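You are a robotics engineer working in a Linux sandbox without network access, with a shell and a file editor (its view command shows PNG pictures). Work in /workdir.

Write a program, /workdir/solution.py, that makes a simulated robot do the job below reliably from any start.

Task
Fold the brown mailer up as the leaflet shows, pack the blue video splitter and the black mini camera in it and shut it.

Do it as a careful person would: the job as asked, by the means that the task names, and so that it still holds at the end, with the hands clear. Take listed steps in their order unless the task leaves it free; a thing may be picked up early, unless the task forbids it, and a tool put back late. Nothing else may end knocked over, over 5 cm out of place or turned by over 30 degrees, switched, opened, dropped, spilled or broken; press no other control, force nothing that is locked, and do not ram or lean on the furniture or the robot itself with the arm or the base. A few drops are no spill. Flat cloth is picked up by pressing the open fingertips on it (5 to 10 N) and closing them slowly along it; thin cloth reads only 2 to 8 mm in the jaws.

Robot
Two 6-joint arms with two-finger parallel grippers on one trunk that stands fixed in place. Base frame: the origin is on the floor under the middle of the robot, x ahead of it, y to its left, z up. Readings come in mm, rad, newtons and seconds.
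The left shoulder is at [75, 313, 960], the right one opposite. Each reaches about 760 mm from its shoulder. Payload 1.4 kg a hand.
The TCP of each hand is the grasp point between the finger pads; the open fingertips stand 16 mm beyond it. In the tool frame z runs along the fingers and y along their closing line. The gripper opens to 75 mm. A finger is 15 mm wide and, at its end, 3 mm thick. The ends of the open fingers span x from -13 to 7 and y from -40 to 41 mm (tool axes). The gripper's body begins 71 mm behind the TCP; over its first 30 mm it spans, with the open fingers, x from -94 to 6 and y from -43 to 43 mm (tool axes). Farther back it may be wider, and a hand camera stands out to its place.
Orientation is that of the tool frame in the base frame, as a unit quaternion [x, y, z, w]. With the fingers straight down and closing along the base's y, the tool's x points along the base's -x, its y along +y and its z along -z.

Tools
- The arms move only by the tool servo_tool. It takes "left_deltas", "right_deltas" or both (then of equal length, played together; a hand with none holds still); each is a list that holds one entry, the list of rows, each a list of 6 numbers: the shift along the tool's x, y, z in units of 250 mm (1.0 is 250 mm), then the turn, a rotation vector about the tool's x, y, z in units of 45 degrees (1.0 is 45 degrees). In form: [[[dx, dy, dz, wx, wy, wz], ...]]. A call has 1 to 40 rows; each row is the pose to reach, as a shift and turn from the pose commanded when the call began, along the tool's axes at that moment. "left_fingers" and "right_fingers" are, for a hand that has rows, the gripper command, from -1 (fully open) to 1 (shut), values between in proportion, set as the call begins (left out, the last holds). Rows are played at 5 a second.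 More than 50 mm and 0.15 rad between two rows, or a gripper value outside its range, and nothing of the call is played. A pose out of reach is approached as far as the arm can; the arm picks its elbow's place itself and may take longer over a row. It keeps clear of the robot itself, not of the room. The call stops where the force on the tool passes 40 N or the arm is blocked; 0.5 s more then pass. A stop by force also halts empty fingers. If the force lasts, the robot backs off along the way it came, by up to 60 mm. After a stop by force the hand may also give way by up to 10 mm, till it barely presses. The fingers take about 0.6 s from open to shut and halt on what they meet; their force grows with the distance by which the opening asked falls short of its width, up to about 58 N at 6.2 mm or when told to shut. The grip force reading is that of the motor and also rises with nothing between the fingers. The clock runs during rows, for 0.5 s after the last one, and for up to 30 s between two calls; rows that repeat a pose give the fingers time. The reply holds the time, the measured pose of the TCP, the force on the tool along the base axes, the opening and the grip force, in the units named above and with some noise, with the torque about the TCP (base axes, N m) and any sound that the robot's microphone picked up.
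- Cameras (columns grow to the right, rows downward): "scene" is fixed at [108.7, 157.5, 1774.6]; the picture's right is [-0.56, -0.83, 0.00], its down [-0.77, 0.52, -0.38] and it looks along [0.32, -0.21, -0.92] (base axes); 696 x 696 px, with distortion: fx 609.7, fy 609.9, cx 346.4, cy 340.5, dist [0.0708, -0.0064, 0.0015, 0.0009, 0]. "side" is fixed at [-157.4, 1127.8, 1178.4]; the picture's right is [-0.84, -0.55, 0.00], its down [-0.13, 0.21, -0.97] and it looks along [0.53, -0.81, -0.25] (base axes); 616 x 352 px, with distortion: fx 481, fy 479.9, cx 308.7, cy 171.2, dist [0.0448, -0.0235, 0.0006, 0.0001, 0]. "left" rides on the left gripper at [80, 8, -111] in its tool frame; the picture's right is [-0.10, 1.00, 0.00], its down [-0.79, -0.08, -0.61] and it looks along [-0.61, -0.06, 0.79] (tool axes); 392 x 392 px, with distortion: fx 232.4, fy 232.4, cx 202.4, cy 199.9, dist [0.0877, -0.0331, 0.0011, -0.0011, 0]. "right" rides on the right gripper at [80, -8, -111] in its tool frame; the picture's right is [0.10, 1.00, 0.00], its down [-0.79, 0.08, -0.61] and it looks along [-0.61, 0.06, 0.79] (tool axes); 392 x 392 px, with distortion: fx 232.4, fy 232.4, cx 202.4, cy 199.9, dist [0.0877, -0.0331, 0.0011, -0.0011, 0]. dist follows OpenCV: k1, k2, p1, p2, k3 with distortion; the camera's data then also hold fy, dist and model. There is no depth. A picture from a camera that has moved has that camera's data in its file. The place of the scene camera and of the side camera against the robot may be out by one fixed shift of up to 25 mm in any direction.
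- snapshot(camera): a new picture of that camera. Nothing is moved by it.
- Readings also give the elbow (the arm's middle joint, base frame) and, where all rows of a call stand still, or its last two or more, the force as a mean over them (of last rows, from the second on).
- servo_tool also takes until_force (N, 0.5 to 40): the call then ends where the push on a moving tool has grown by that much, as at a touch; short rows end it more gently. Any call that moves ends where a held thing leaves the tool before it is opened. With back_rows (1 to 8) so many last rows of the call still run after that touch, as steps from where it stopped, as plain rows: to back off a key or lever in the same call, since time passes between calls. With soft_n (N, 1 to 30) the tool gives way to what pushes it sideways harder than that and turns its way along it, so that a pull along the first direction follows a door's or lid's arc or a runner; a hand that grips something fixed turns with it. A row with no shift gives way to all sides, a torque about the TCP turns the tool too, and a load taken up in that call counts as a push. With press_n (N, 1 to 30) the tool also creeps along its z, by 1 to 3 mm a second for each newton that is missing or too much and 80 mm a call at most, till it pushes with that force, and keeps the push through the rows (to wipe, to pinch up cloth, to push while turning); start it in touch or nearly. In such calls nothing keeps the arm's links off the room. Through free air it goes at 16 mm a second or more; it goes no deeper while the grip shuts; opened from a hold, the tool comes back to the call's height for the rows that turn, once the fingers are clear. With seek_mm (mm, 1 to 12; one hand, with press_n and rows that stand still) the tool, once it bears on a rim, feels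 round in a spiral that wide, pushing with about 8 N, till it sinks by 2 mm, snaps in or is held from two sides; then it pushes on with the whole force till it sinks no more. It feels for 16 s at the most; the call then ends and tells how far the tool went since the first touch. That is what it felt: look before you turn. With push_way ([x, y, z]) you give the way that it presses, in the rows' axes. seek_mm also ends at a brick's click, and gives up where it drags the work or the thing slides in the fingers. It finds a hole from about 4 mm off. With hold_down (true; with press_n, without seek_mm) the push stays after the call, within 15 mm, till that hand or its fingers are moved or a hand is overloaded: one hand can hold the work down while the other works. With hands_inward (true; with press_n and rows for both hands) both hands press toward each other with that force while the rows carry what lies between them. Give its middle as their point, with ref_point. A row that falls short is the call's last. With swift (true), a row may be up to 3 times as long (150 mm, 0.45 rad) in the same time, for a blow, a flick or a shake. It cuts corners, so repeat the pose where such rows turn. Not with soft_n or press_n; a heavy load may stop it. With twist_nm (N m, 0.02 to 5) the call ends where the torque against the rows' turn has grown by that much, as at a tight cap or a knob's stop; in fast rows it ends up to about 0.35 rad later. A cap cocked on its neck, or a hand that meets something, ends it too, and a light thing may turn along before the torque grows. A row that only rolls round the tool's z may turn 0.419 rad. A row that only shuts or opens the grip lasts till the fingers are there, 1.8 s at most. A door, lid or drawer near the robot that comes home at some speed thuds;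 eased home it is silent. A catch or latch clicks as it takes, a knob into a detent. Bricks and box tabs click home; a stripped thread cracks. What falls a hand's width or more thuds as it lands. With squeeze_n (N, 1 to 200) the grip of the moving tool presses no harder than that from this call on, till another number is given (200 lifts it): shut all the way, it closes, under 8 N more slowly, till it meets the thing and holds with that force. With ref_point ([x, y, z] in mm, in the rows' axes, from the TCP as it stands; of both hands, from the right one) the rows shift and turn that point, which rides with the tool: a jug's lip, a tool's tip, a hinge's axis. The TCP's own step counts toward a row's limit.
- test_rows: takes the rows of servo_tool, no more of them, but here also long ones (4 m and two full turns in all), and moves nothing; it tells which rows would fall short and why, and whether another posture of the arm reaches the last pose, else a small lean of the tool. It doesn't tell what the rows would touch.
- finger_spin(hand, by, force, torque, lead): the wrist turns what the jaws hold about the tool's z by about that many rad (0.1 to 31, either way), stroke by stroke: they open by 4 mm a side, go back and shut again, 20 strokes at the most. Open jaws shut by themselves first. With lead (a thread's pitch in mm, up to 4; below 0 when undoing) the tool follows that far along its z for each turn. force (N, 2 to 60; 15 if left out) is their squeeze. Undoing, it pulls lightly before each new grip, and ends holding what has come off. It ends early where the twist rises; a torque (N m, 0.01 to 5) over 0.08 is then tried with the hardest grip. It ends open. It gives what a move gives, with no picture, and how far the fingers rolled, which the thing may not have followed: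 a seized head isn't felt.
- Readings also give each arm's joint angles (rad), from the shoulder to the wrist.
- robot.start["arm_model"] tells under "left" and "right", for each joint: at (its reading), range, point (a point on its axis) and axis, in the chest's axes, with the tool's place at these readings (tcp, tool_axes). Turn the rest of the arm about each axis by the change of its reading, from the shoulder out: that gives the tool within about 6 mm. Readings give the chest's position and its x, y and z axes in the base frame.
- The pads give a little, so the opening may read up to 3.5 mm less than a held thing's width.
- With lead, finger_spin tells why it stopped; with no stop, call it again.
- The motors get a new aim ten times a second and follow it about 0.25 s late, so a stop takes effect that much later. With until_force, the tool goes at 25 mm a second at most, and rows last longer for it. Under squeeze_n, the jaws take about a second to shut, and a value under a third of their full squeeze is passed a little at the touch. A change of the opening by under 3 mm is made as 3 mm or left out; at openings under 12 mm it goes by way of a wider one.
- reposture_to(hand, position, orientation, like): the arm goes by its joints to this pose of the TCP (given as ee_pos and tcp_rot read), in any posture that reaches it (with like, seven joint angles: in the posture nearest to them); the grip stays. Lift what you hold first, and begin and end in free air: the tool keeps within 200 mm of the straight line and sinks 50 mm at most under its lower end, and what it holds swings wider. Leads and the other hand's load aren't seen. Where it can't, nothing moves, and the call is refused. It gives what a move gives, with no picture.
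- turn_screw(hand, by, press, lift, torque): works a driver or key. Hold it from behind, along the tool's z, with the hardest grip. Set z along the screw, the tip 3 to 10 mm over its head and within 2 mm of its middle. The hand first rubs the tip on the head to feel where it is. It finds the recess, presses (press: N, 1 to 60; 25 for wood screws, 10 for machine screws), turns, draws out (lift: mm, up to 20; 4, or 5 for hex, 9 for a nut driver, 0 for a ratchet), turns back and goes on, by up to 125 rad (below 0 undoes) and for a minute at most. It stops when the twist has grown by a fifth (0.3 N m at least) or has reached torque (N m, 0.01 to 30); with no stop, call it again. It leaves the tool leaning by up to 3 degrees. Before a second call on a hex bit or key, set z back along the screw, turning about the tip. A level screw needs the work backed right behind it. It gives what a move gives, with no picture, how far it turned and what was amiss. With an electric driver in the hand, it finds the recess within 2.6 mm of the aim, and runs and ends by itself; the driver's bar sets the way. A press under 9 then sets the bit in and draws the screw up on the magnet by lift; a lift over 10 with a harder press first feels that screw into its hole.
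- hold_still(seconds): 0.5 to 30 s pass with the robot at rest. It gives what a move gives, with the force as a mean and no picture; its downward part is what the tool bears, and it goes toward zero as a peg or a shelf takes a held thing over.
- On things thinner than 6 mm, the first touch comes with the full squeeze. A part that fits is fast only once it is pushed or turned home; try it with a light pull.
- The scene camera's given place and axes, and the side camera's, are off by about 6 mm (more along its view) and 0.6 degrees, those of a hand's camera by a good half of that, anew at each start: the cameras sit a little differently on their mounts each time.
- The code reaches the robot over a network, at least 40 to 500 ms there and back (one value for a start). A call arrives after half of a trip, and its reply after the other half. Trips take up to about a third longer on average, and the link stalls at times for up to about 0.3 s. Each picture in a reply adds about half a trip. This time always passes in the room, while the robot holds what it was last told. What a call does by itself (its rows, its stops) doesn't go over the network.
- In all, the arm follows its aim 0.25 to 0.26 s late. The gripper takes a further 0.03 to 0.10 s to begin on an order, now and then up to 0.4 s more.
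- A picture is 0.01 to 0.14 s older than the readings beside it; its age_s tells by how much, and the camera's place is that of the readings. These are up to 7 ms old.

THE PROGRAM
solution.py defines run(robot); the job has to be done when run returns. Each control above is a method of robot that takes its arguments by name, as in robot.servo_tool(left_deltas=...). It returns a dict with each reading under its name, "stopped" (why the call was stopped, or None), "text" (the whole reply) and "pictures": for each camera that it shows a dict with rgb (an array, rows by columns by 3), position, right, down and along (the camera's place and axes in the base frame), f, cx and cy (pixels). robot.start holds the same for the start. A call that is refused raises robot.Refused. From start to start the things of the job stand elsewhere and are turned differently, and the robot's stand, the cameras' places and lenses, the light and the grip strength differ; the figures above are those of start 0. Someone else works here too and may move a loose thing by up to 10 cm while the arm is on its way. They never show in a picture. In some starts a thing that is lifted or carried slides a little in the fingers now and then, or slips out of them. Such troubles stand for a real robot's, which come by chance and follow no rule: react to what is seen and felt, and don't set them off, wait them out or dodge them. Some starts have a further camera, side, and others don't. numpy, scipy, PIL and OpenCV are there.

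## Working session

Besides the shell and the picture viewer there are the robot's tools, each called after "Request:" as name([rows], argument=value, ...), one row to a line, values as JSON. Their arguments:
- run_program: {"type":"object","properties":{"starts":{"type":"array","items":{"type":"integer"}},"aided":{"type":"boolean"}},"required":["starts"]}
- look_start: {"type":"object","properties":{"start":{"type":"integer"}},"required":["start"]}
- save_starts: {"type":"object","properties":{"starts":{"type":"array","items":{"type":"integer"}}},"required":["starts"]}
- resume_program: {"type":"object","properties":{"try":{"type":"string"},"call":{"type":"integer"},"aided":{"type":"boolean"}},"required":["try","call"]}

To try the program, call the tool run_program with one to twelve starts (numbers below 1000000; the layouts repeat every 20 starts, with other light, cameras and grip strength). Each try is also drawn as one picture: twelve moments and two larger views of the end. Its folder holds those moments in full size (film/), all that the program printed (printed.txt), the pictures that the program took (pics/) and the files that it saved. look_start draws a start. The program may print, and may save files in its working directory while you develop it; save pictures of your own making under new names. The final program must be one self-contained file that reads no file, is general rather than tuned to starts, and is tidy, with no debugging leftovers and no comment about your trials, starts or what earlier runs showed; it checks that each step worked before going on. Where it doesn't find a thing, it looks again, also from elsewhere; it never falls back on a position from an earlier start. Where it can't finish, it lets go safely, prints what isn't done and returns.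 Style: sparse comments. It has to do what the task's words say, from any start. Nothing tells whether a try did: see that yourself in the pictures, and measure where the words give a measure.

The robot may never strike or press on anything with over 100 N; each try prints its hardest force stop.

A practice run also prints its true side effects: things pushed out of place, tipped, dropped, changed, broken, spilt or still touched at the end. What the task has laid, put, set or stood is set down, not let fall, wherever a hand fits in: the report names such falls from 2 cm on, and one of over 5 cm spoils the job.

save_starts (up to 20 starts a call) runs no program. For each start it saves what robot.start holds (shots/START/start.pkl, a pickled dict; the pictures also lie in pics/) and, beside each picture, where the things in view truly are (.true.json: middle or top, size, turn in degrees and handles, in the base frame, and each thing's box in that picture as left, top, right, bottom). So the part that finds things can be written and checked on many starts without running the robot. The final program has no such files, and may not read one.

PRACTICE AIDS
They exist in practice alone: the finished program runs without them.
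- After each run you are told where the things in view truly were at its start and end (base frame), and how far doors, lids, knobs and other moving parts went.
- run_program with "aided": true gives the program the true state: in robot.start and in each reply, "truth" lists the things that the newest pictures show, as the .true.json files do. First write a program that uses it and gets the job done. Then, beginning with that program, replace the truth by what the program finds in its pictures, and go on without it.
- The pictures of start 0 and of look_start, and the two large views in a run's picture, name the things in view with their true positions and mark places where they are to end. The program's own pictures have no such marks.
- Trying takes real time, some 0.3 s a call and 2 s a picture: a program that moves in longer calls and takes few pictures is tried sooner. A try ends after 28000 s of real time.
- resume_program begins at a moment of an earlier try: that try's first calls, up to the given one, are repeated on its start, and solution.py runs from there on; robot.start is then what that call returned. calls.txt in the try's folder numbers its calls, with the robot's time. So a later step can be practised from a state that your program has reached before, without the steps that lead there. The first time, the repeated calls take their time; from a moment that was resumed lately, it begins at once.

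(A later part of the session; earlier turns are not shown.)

View /tmp/ends.png

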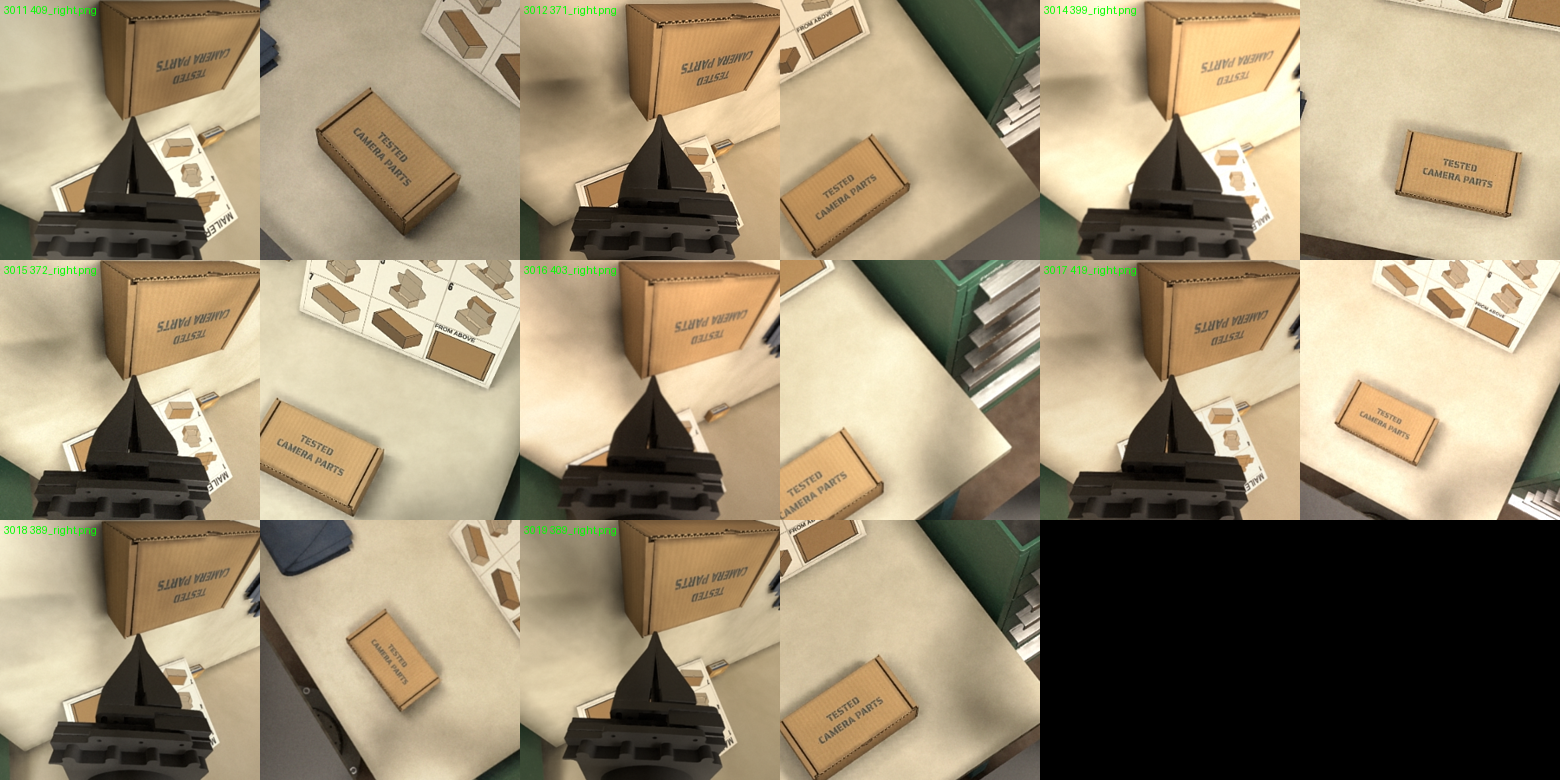

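View /workdir/runs/067_start3014/film.png

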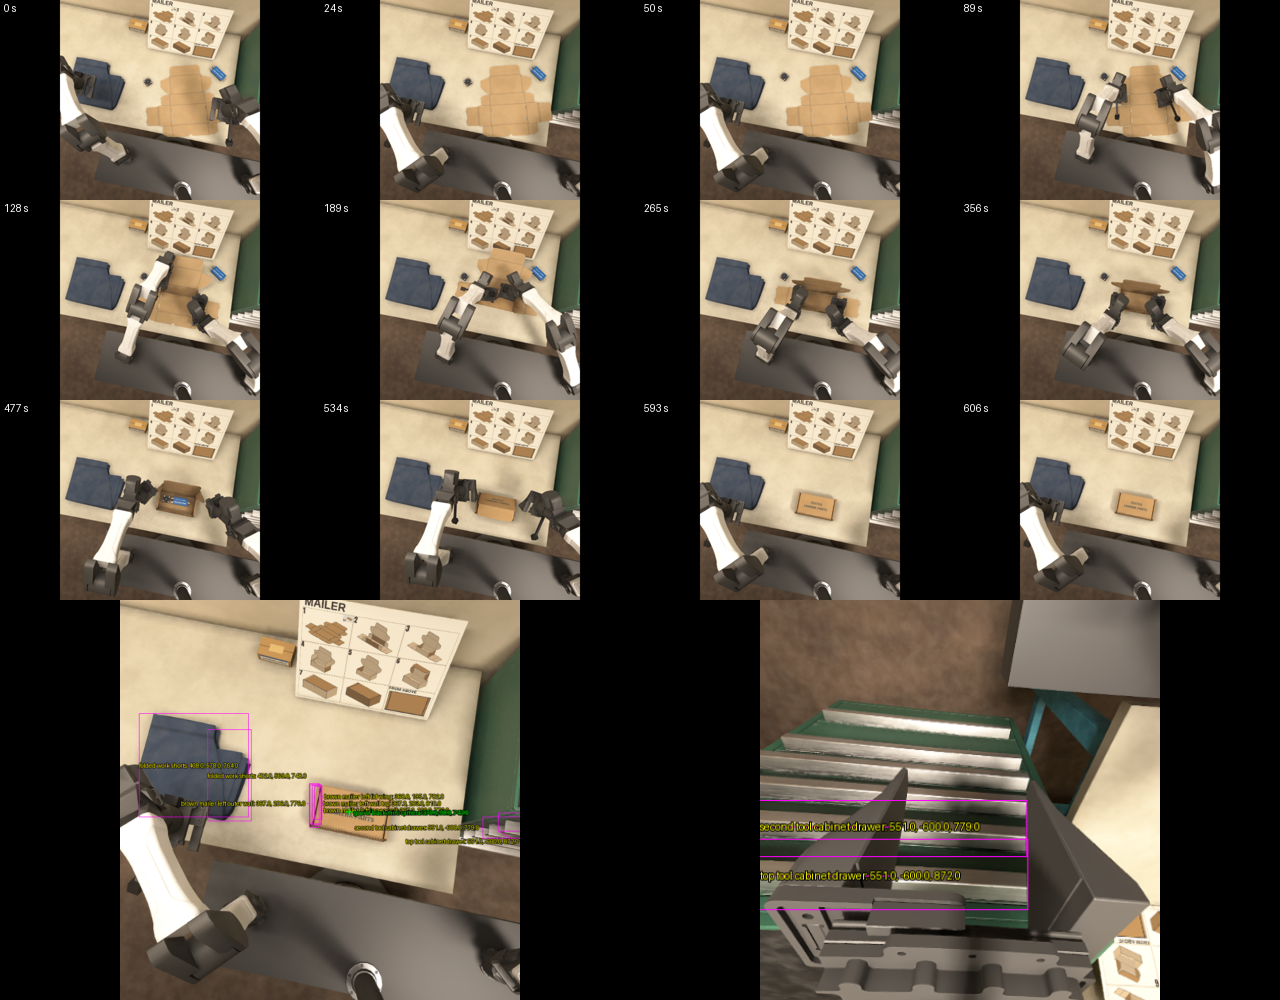

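View /workdir/runs/067_start3017/film.png

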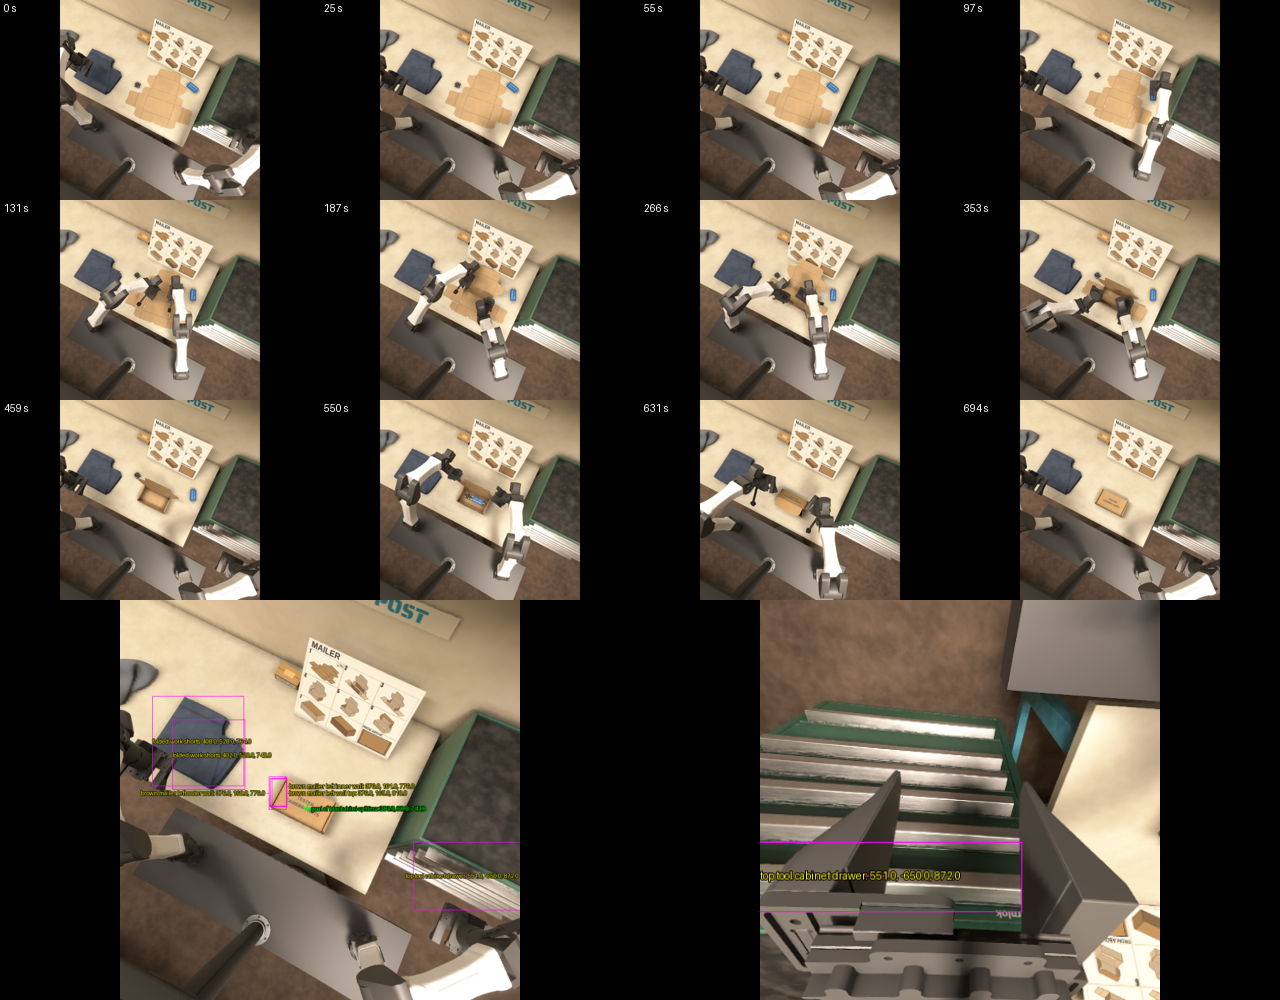

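View /workdir/runs/067_start3018/film.png

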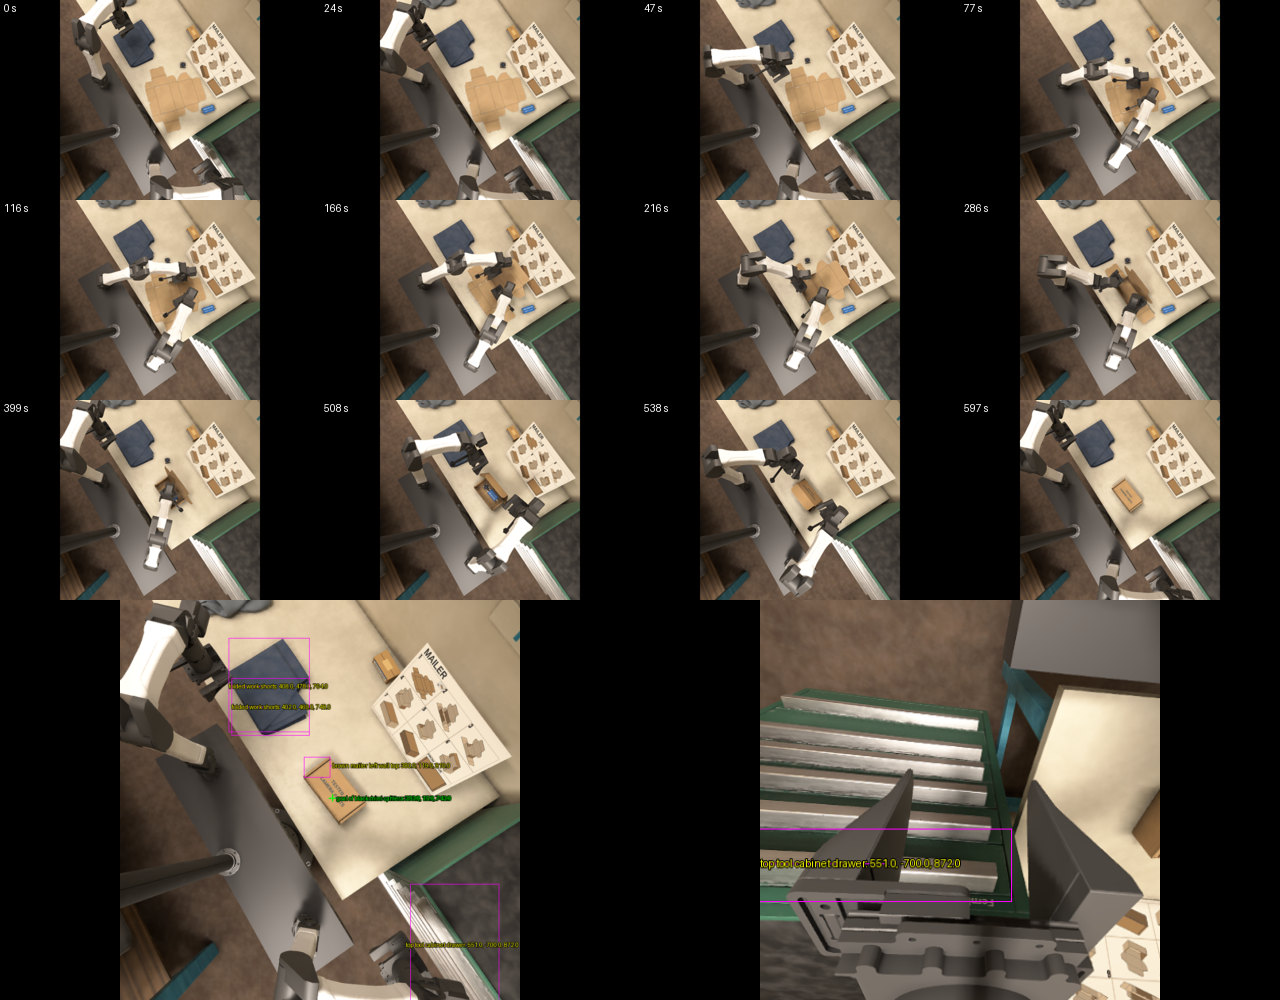

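```bash
cd /workdir && grep -n "^class \|    def \|^def " solution.py | sed -n 1,200p
```

```text
24:class Failed(Exception):
28:class Upset(Exception):
32:def vec(*a):
36:def ex(w):
40:def rv(R):
44:def rx(a):
49:def ry(a):
54:def rz(a):
68:def fk(hand, q):
86:def ik(hand, tip, R):
103:def jacobian(hand, q):
108:def between(a, b, share):
112:class Arm:
115:    def __init__(self, hand, reply):
121:    def pose(self, q):
125:    def read(self, reply):
132:    def halt(self):
135:    def lever(self):
139:    def spread(self, shift, turn):
143:    def lose(self, shift, turn, sent=None):
147:    def anchor(self):
158:    def correct(self, error):
163:    def spare(self, tip, R):
169:    def plan(self, way, step, turn):
181:    def command(self, row):
188:    def delta(self, pose, since):
193:class Body:
194:    def __init__(self, robot):
199:    def take(self, reply):
204:    def move(self, ways, jaws=None, step=42, turn=.12, rest=0, **options):
249:    def give_up(self, rows, reached, barred, hand, short):
258:    def look(self, camera):
270:def blank():
296:def hinged(folds):
306:def sides(outline):
313:def inside(outline, points, margin=0.):
318:def marks(gap=5.):
337:def warmth(rgb):
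341:class View:
344:    def __init__(self, picture):
359:    def project(self, points, eye=None, axes=None):
369:    def ground(self, pixel, z, eye, axes):
373:    def sample(self, image, pixels, border=0):
377:    def table_end(self, eye, axes):
385:    def fingertip(self, guess):
395:    def edges(self, folds, eye, axes):
422:    def response(self, edges, span):
443:class Belief:
446:    def __init__(self):
453:    def frame(self, x=None):
457:    def fold(self, name):
460:    def expect(self, folds, doubt=6):
464:    def reset(self, k, value, doubt):
468:    def stir(self, shift, turn):
472:    def fix_walls(self):
476:    def camera(self, view, name, q, x):
485:    def relative(self, view, name, q, x):
489:    def gauge(self, view, h, q, width):
500:    def match(self, view, name, q, x):
505:        def image(x, edges):
531:    def sweep(self, view, name, q, shift, turn, best=3):
559:    def scan(self, view, name, q, panel, angles):
579:def stance(h, yaw=0, front=0, out=0):
585:def spoke(way, angle):
589:class Worker:
590:    def __init__(self, robot):
594:    def world(self, p, O, f=NONE, *own):
598:    def local(self, p):
602:    def tip(self, h):
605:    def aim(self, h):
608:    def go(self, ways, jaws=None, **options):
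611:    def lean(self, h, points, yaw=0, out=0, least=0):
617:    def up(self, h, z=100):
621:    def see(self, name, shift=0, turn=0, view=None):
645:    def check(self, h):
651:    def measure(self, name, panel, low, high):
662:    def parked(self, h):
665:    def unpark(self, *hands):
668:    def survey(self):
693:    def rise(self, *hands, z=110):
696:    def back_off(self, *hands):
706:    def insist(self, what, step, *hands, tries=4):
720:    def holds(self, h):
723:    def pinch(self, h, least=1):
729:    def pressing(self, u, v, O, force):
735:class Folder(Worker):
736:    def pry(self, h, hinge, way, length, O, force, lift, upto):
759:    def lift(self, h, hinge, way, length, O, force, lift, angles, width):
771:    def arc(self, hinge, way, length, angles, O, push, overlap=13):
773:        def row(a):
779:    def meet(self, row, gap):
784:    def back_ear(self, h):
805:    def ear_pose(self, h, wall, front):
810:    def ear_lean(self, h, wall, less=60):
813:    def press_base(self):
817:    def find_back(self):
825:    def take_ear(self, h):
829:        def take():
839:    def leave_ear(self, h):
846:    def raise_back(self, lean, goal, most):
867:    def rock(self, way, edge, beyond, force, angle):
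871:        def row(h, a, share):
879:    def station(self):
883:    def square_up(self):
896:    def front_wall(self):
914:    def pinch_front(self, h):
924:    def leave_front(self, h):
930:    def front_ear(self, h):
942:    def front_ears(self):
950:    def hold_back_wall(self):
964:    def side_wall(self, h):
991:    def lock(self, h):
1010:    def side_pose(self, h, up=0):
1013:    def side_walls(self):
1036:def blobs(view, seeds):
1055:def coloured_like(thing, colour, around, boxed):
1064:def find(view, eye, axes, thing, boxed):
1081:        def misfit(pose):
1091:def grasp(azimuth, pitch=0, roll=0):
1102:def distance(points, boxes):
1106:class Packer(Folder):
1109:    def room(self, h, tip, R):
1119:    def route(self, h, tip, R, jaws=None):
1136:    def park(self, *hands):
1144:    def take_wall(self, h):
1150:    def slide(self, h, off, askew=False):
1165:    def spot(self, name, thing, boxed=False):
1175:    def locate(self, thing):
1189:    def grip_pose(self, place, R, jaws):
1193:    def choose_grip(self, thing, place, least=5):
1205:    def drag(self, thing, place, haven):
1219:    def pick(self, thing, place, haven, least=5):
1249:    def put(self, h, foot, O, clear):
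1265:    def set_aside(self, h, spot, turn):
1269:    def clear_way(self, thing):
1288:    def pack(self, thing):
1315:class Closer(Packer):
1316:    def on_wing(self, h, lid, wing, point):
1322:    def wing_pose(self, h, wing, back=0):
1327:    def crease_wings(self):
1344:    def flap_pose(self, lid, flap, back=0, push=0):
1349:    def choose(self, name, panels, states):
1354:        def fitted(state):
1369:    def watch(self):
1373:    def crease_flap(self):
1391:    def astride_wing(self, h, lid, wing, height, behind=0, push=NONE):
1399:    def squeeze_wings(self, *rows):
1404:    def tuck_wings(self):
1420:        def beside(h, lid, push, out=26):
1428:    def cage(self, jaws, *rows, rest=1):
1430:        def pose(lid, height, tilt, gap=0, ahead=0, down=0):
1436:    def felt_flap(self):
1443:    def pin_pose(self, z, force=0):
1447:    def hover(self):
1453:    def pin(self):
1462:    def lid_state(self):
1467:    def tuck_flap(self):
1483:    def press_lid(self, lid):
1497:    def reopen(self):
1511:    def shut(self):
1525:class Job(Closer):
1526:    def steps(self):
1546:    def let_go(self):
1553:    def work(self):
1567:def run(robot):
```

```bash
cd /workdir && sed -n 204,257p solution.py; sed -n 706,734p solution.py; sed -n 964,1034p solution.py; sed -n 1480,1568p solution.py
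```

```text
    def move(self, ways, jaws=None, step=42, turn=.12, rest=0, **options):
        """Plays ways of (tip, R, push) for one hand or both."""
        while self.slackened:
            arm = self.arm[self.slackened.pop()]
            held, arm.aim = arm.aim, (*arm.aim[:2], np.zeros(6))
            if held[2].any():
                self.move({arm.hand: [held]})
        ways = {**{h: [self.arm[h].aim] for h in jaws or {}}, **ways}
        if not ways:
            return
        rows = {h: self.arm[h].plan(way, step, turn) for h, way in ways.items()}
        rows = {h: [self.arm[h].aim] + r + r[-1:] * (max(map(len, rows.values())) + rest - len(r)) for h, r in rows.items()}
        played = [(0, {h: self.arm[h].sent for h in rows})]
        for k in range(1, max(map(len, rows.values()))):
            last, now = played[-1][1], {h: self.arm[h].command(rows[h][k]) for h in rows}
            d = np.array([self.arm[h].delta(now[h], last[h]) for h in rows])
            n = int(max(np.linalg.norm(d[:, :3], axis=1).max() / .19, np.linalg.norm(d[:, 3:], axis=1).max() / .18)) + 1
            played += [(k, {h: between(last[h], now[h], j / n) for h in rows}) for j in range(1, n + 1)]
        for first in range(0, len(played) - 1, 40):
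            part, args = played[first:first + 41], dict(options)
            for h in rows:
                arm = self.arm[h]
                args[h + '_deltas'] = [[arm.delta(row[h], arm.sent).tolist() for _, row in part[1:]]]
                if jaws and h in jaws:
                    args[h + '_fingers'] = float(np.clip(1 - jaws[h] / 37.5, -1, 1))
                arm.sent = part[-1][1][h]
            self.take(self.robot.servo_tool(**args))
            text = self.reply['text']
            self.clicks += text.count('click')
            if self.reply['stopped']:
                self.slackened = [h for h in HANDS if h not in rows]
                for h, arm in self.arm.items():
                    arm.lose(4, .015)
                    if h in rows:
                        arm.halt()
                row = re.search(r'stopped in row (\d+).*left the tool', text)
                if not row:
                    raise Upset
                k = part[min(int(row[1]), len(part) - 1)][0]
                return self.move({h: r[min(k, len(r) - 1 - rest):len(r) - rest] for h, r in rows.items()},
                                 jaws, step, turn, rest, **options)
            short = re.search(r'(\w+) hand out of reach.*row (\d+): .*short by ([\d.]+) mm', text)
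            if short:
                return self.give_up(rows, *part[min(int(short[2]), len(part) - 1) - 1:][:2], short[1], float(short[3]))

    def give_up(self, rows, reached, barred, hand, short):
        """The robot ended the call between these two rows, at the end of its reach or to keep clear of itself."""
        share = np.clip(1 - short / (np.linalg.norm(barred[1][hand][0] - reached[1][hand][0]) + .1), 0, 1)
        for h, way in rows.items():
            self.arm[h].command(way[min(reached[0], barred[0] - 1)])
            self.arm[h].lose(6, .03, between(reached[1][h], barred[1][h], share))
        if any(np.linalg.norm(way[-1][0] - self.arm[h].aim[0]) > 12 for h, way in rows.items()):
            raise Upset

    def insist(self, what, step, *hands, tries=4):
        """Repeats a step until it reports success."""
        upset = False
        for _ in range(tries):
            try:
                if upset:
                    self.back_off(*hands)
                upset = False
                if step():
                    return
            except Upset:
                upset = True
        raise Failed(what)

    def holds(self, h):
        return 15 < self.arm[h].width < 56 and self.arm[h].grip > 15

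    def pinch(self, h, least=1):
        self.go({}, {h: 0}, rest=3)
        if not least < self.arm[h].width < least + 8:
            self.go({}, {h: 40}, rest=2)
            raise Upset

    def pressing(self, u, v, O, force):
        return [((u, v, 100), O), ((u, v, 22), O), ((u, v, 6), O, NONE, 8), ((u, v, 3), O, -force * Z, 8)]


# ---------------------------------------------------------------- folding

    def side_wall(self, h):
        s = SIDE[h]
        way, foot = s * U, vec(108.5 * s, -12, CARD / 2)
        flat = stance(h, 0, 8, 12)
        self.go({h: self.up(h, 120) + [((200 * s, -22, 110), stance(h, 0, 25, 12)), ((215 * s, -22, 100), flat)]}, {h: 60}, rest=1)
        a = self.measure(h, h + ' outer', 0, 60)
        if a < 20:
            self.lift(h, foot, way, 141, flat, 2.2, 1.2, (a, 68), 60)
            self.belief.expect({h + ' outer': 30}, 6)
            self.belief.expect({h + ' top': 2, h + ' inner': 2}, 4)
            a = self.measure(h, h + ' outer', 0, 60)
        if a < 15:
            return False
        O = lambda a: stance(h, 0, np.interp(a, (20, 50), (30, 47)), np.interp(a, (50, 92), (12, 6)))
        rows = self.arc(foot + 44 * V, way, 141, np.linspace(a, 92, 8), O, 1.2, 17)
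        start = rows[0][0] + 14 * way
        self.go({h: [(start + 50 * Z - 20 * V, O(a)), (start + 25 * Z, O(a)), (start, O(a))] + rows}, {h: 0}, step=22)
        inner = lambda u, z, width, f=NONE: (vec((u + width / 2) * s, 34, z), stance(h, 0, 47), f)
        self.go({h: [inner(92, 110, 0, -2 * way), inner(84, 97, 0, -2 * way - Z)]}, step=12)
        self.go({h: [inner(81, 94, 60, -way - 1.5 * Z)]}, {h: 60}, step=12, rest=1)
        self.go({h: [inner(82, 75, 60, -way - 5 * Z), inner(74, 55, 60, -4.5 * Z), inner(70, 38, 60, -3 * Z)]}, step=12)
        self.go({h: [inner(80, 33, 42, -Z)]}, {h: 42}, step=12, rest=1)
        self.lock(h)
        self.go({h: [self.side_pose(h)]}, step=20)
        self.belief.expect({h + name: 90 for name in (' outer', ' top', ' inner', ' front ear', ' back ear')}, 2)
        return True

    def lock(self, h):
        """Pinches the doubled wall lightly, pushes it down with the gripper's body until both tabs click, then seats it."""
        at = lambda z, force=0: (vec(105 * SIDE[h], 34, z), stance(h, 0, 50), np.r_[-force * Z, 45 * force * U])
        home = self.body.clicks + 2
        for _ in range(6):
            with suppress(Upset):
                self.go({h: [at(32)]}, {h: 0}, step=8, rest=3)
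            with suppress(Upset):
                self.go({}, {h: 0}, rest=1, squeeze_n=6)
                self.go({h: [at(26, 12), at(21, 19)]}, step=3, rest=3)
            clicked = self.body.clicks >= home
            with suppress(Upset):
                self.go({h: [at(19, 26)]}, step=3, rest=3)
            self.go({h: [(self.tip(h) + 4 * Z, at(0)[1])]})
            self.go({h: [at(33)]}, {h: 30}, squeeze_n=200, rest=1)
            if clicked:
                return
        raise Failed(f'lock the {h} wall')

    def side_pose(self, h, up=0):
        return vec(105 * SIDE[h], -8 - .3 * up, 50 + up), stance(h, 0, 42)

    def side_walls(self):
        self.insist('the left wall is not locked', lambda: self.side_wall('left'), 'left', tries=3)
        self.pinch('left', 5)
        self.go({'left': [(*self.side_pose('left'), -10 * Z)]})
        self.leave_ear('right')
        self.insist('the right wall is not locked', lambda: self.side_wall('right'), 'right', tries=3)
        self.go({'left': [self.side_pose('left')]})
        self.go({}, {'left': 30}, rest=1)
        self.go({h: [self.side_pose(h, 65)] for h in HANDS})
        self.belief.fix_walls()
        self.folded = True
        self.park(*HANDS)
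        return True


# ---------------------------------------------------------------- packing

Thing = namedtuple('Thing', 'name hand size berth pitch spots')
SPLITTER = Thing('the video splitter', 'right', (83, 44, 20), 26, 35, ((228, 170), (245, 180), (260, 195), (250, 220)))
CAMERA = Thing('the mini camera', 'left', (40, 40, 16), -61, 20, ((-222, 125), (-228, 150), (-245, 130), (-245, 175)))
CUBE = np.array(np.meshgrid(*[(-.5, .5)] * 3)).reshape(3, -1).T

                self.cage(75, (91, 60, 88, 0, 12), rest=10)
                return self.cage(75, (90, 62, 88, 8), (90, 85, 88, 8), (91, 85, 88), (91, 85, 88, 0, 12), rest=8)

    def press_lid(self, lid):
        h = 'left'
        self.pin()
        self.cage(75, (min(lid, 46), 118, 46, 32))
        self.check(h)
        if lid > 56:
            self.cage(75, (lid, 85, lid, 25), (lid, 85, lid, 0, 2), (91, 85, 88, 0, 12), rest=25)
        else:
            self.tuck_flap()
        p, O = self.aim(h)
        self.go({h: [(p, O)]}, {h: 75}, rest=1)
        self.go({h: [(p + 20 * Z, O), ((*p[:2], 200), O), ASIDE]}, step=30)
        self.go({'right': [self.pin_pose(72)]})

    def reopen(self):
        """Lifts the lid from under a flap that has stayed outside, and tucks the wings in once more."""
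        h, O = 'left', stance('left', 90, 24, 14)
        at = lambda a, radius=146: (HINGE + rx(a) @ (np.interp(a, (20, 60), (30, -30)), 0, radius), O)
        self.hover()
        self.check('right')
        self.pin()
        self.go({h: [at(55, 195), at(72, 192), at(87, 180)]}, {h: 0}, step=25)
        self.go({h: [at(84, 158)] + [at(a) for a in np.linspace(76, -20, 8)]}, step=14, rest=8)
        self.go({h: [at(a) for a in (-5, 15, 35)] + [ASIDE]}, step=20)
        self.go({'right': [self.pin_pose(72), ((150, -25, 125), self.pin_pose(72)[1])]})
        self.belief.expect({'lid': 0, 'flap': 48, 'left wing': 56, 'right wing': 56})
        self.insist('tuck the wings in', self.tuck_wings, *HANDS)

    def shut(self):
        lid, _ = self.lid_state()
        if lid < 84:
            self.press_lid(lid)
            lid, _ = self.lid_state()
        self.park(*HANDS)
        if lid > 84 and self.measure('scene', 'lid', 50, 95) > 70:
            return True
        lid, flap = self.choose('scene', ('lid', 'flap'), LID_STATES)
        if lid > 56 and flap < 75:
            self.reopen()
        return False


class Job(Closer):
    def steps(self):
        """What is achieved, how, the hands that draw back after an upset, and the number of tries."""
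        return [('find the mailer', self.survey, HANDS, 2),
                ('move ' + CAMERA.name + ' clear', lambda: self.clear_way(CAMERA), ['left'], 7),
                ('move ' + SPLITTER.name + ' clear', lambda: self.clear_way(SPLITTER), ['right'], 7),
                ('fold the right back ear', lambda: self.back_ear('right'), HANDS, 5),
                ('fold the left back ear', lambda: self.back_ear('left'), HANDS, 5),
                ('raise the back wall', self.square_up, HANDS, 3),
                ('raise the front wall', self.front_wall, ['left'], 5),
                ('fold the front ears', self.front_ears, HANDS, 1),
                ('hold the back wall upright', self.hold_back_wall, HANDS, 3),
                ('lock the side walls', self.side_walls, HANDS, 1),
                ('pack ' + SPLITTER.name, lambda: self.pack(SPLITTER), HANDS, 8),
                ('leave the mailer within reach', lambda: not self.slide('right', 0), HANDS, 4),
                ('pack ' + CAMERA.name, lambda: self.pack(CAMERA), HANDS, 8),
                ('fold the wings', self.crease_wings, HANDS, 5),
                ('fold the flap', self.crease_flap, HANDS, 3),
                ('tuck the wings in', self.tuck_wings, HANDS, 5),
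                ('shut the lid', self.shut, HANDS, 7)]

    def let_go(self):
        self.back_off(*HANDS)
        for h in HANDS:
            if self.holds(h):
                self.set_aside(h, self.world((230 * SIDE[h], 125 * (not self.folded), 0), DOWN)[0], self.belief.x[2])
        self.park(*HANDS)

    def work(self):
        steps = self.steps()
        try:
            while steps:
                what, step, hands, tries = steps[0]
                self.insist(what, step, *hands, tries=tries)
                steps.pop(0)
            print('The mailer is packed and shut.')
        except (Failed, self.body.robot.Refused) as error:
            print(f'Stopped at: {error}. Not done:', ', '.join(dict.fromkeys(step[0] for step in steps)))
            with suppress(Upset, self.body.robot.Refused):
                self.let_go()


def run(robot):
    Job(robot).work()
```

```bash
cd /workdir && cmp solution.py runs/067_start3019/solution.py && cmp solution.py runs/066_start3000/solution.py && echo "same program in both batches"; for d in runs/05[4-9]_* runs/06[0-7]_*; do if cmp -s $d/solution.py dev/final_054.py || cmp -s $d/solution.py dev/final_057.py || cmp -s $d/solution.py dev/final_066.py; then t=$(tail -1 $d/printed.txt | cut -c1-170); [ "$t" = "The mailer is packed and shut." ] || echo "$d: $t"; fi; done
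```

```text
same program in both batches
runs/054_start1012: Stopped at: fold the wings. Not done: fold the wings, fold the flap, tuck the wings in, shut the lid
runs/058_start2013: Stopped at: shut the lid. Not done: shut the lid
```

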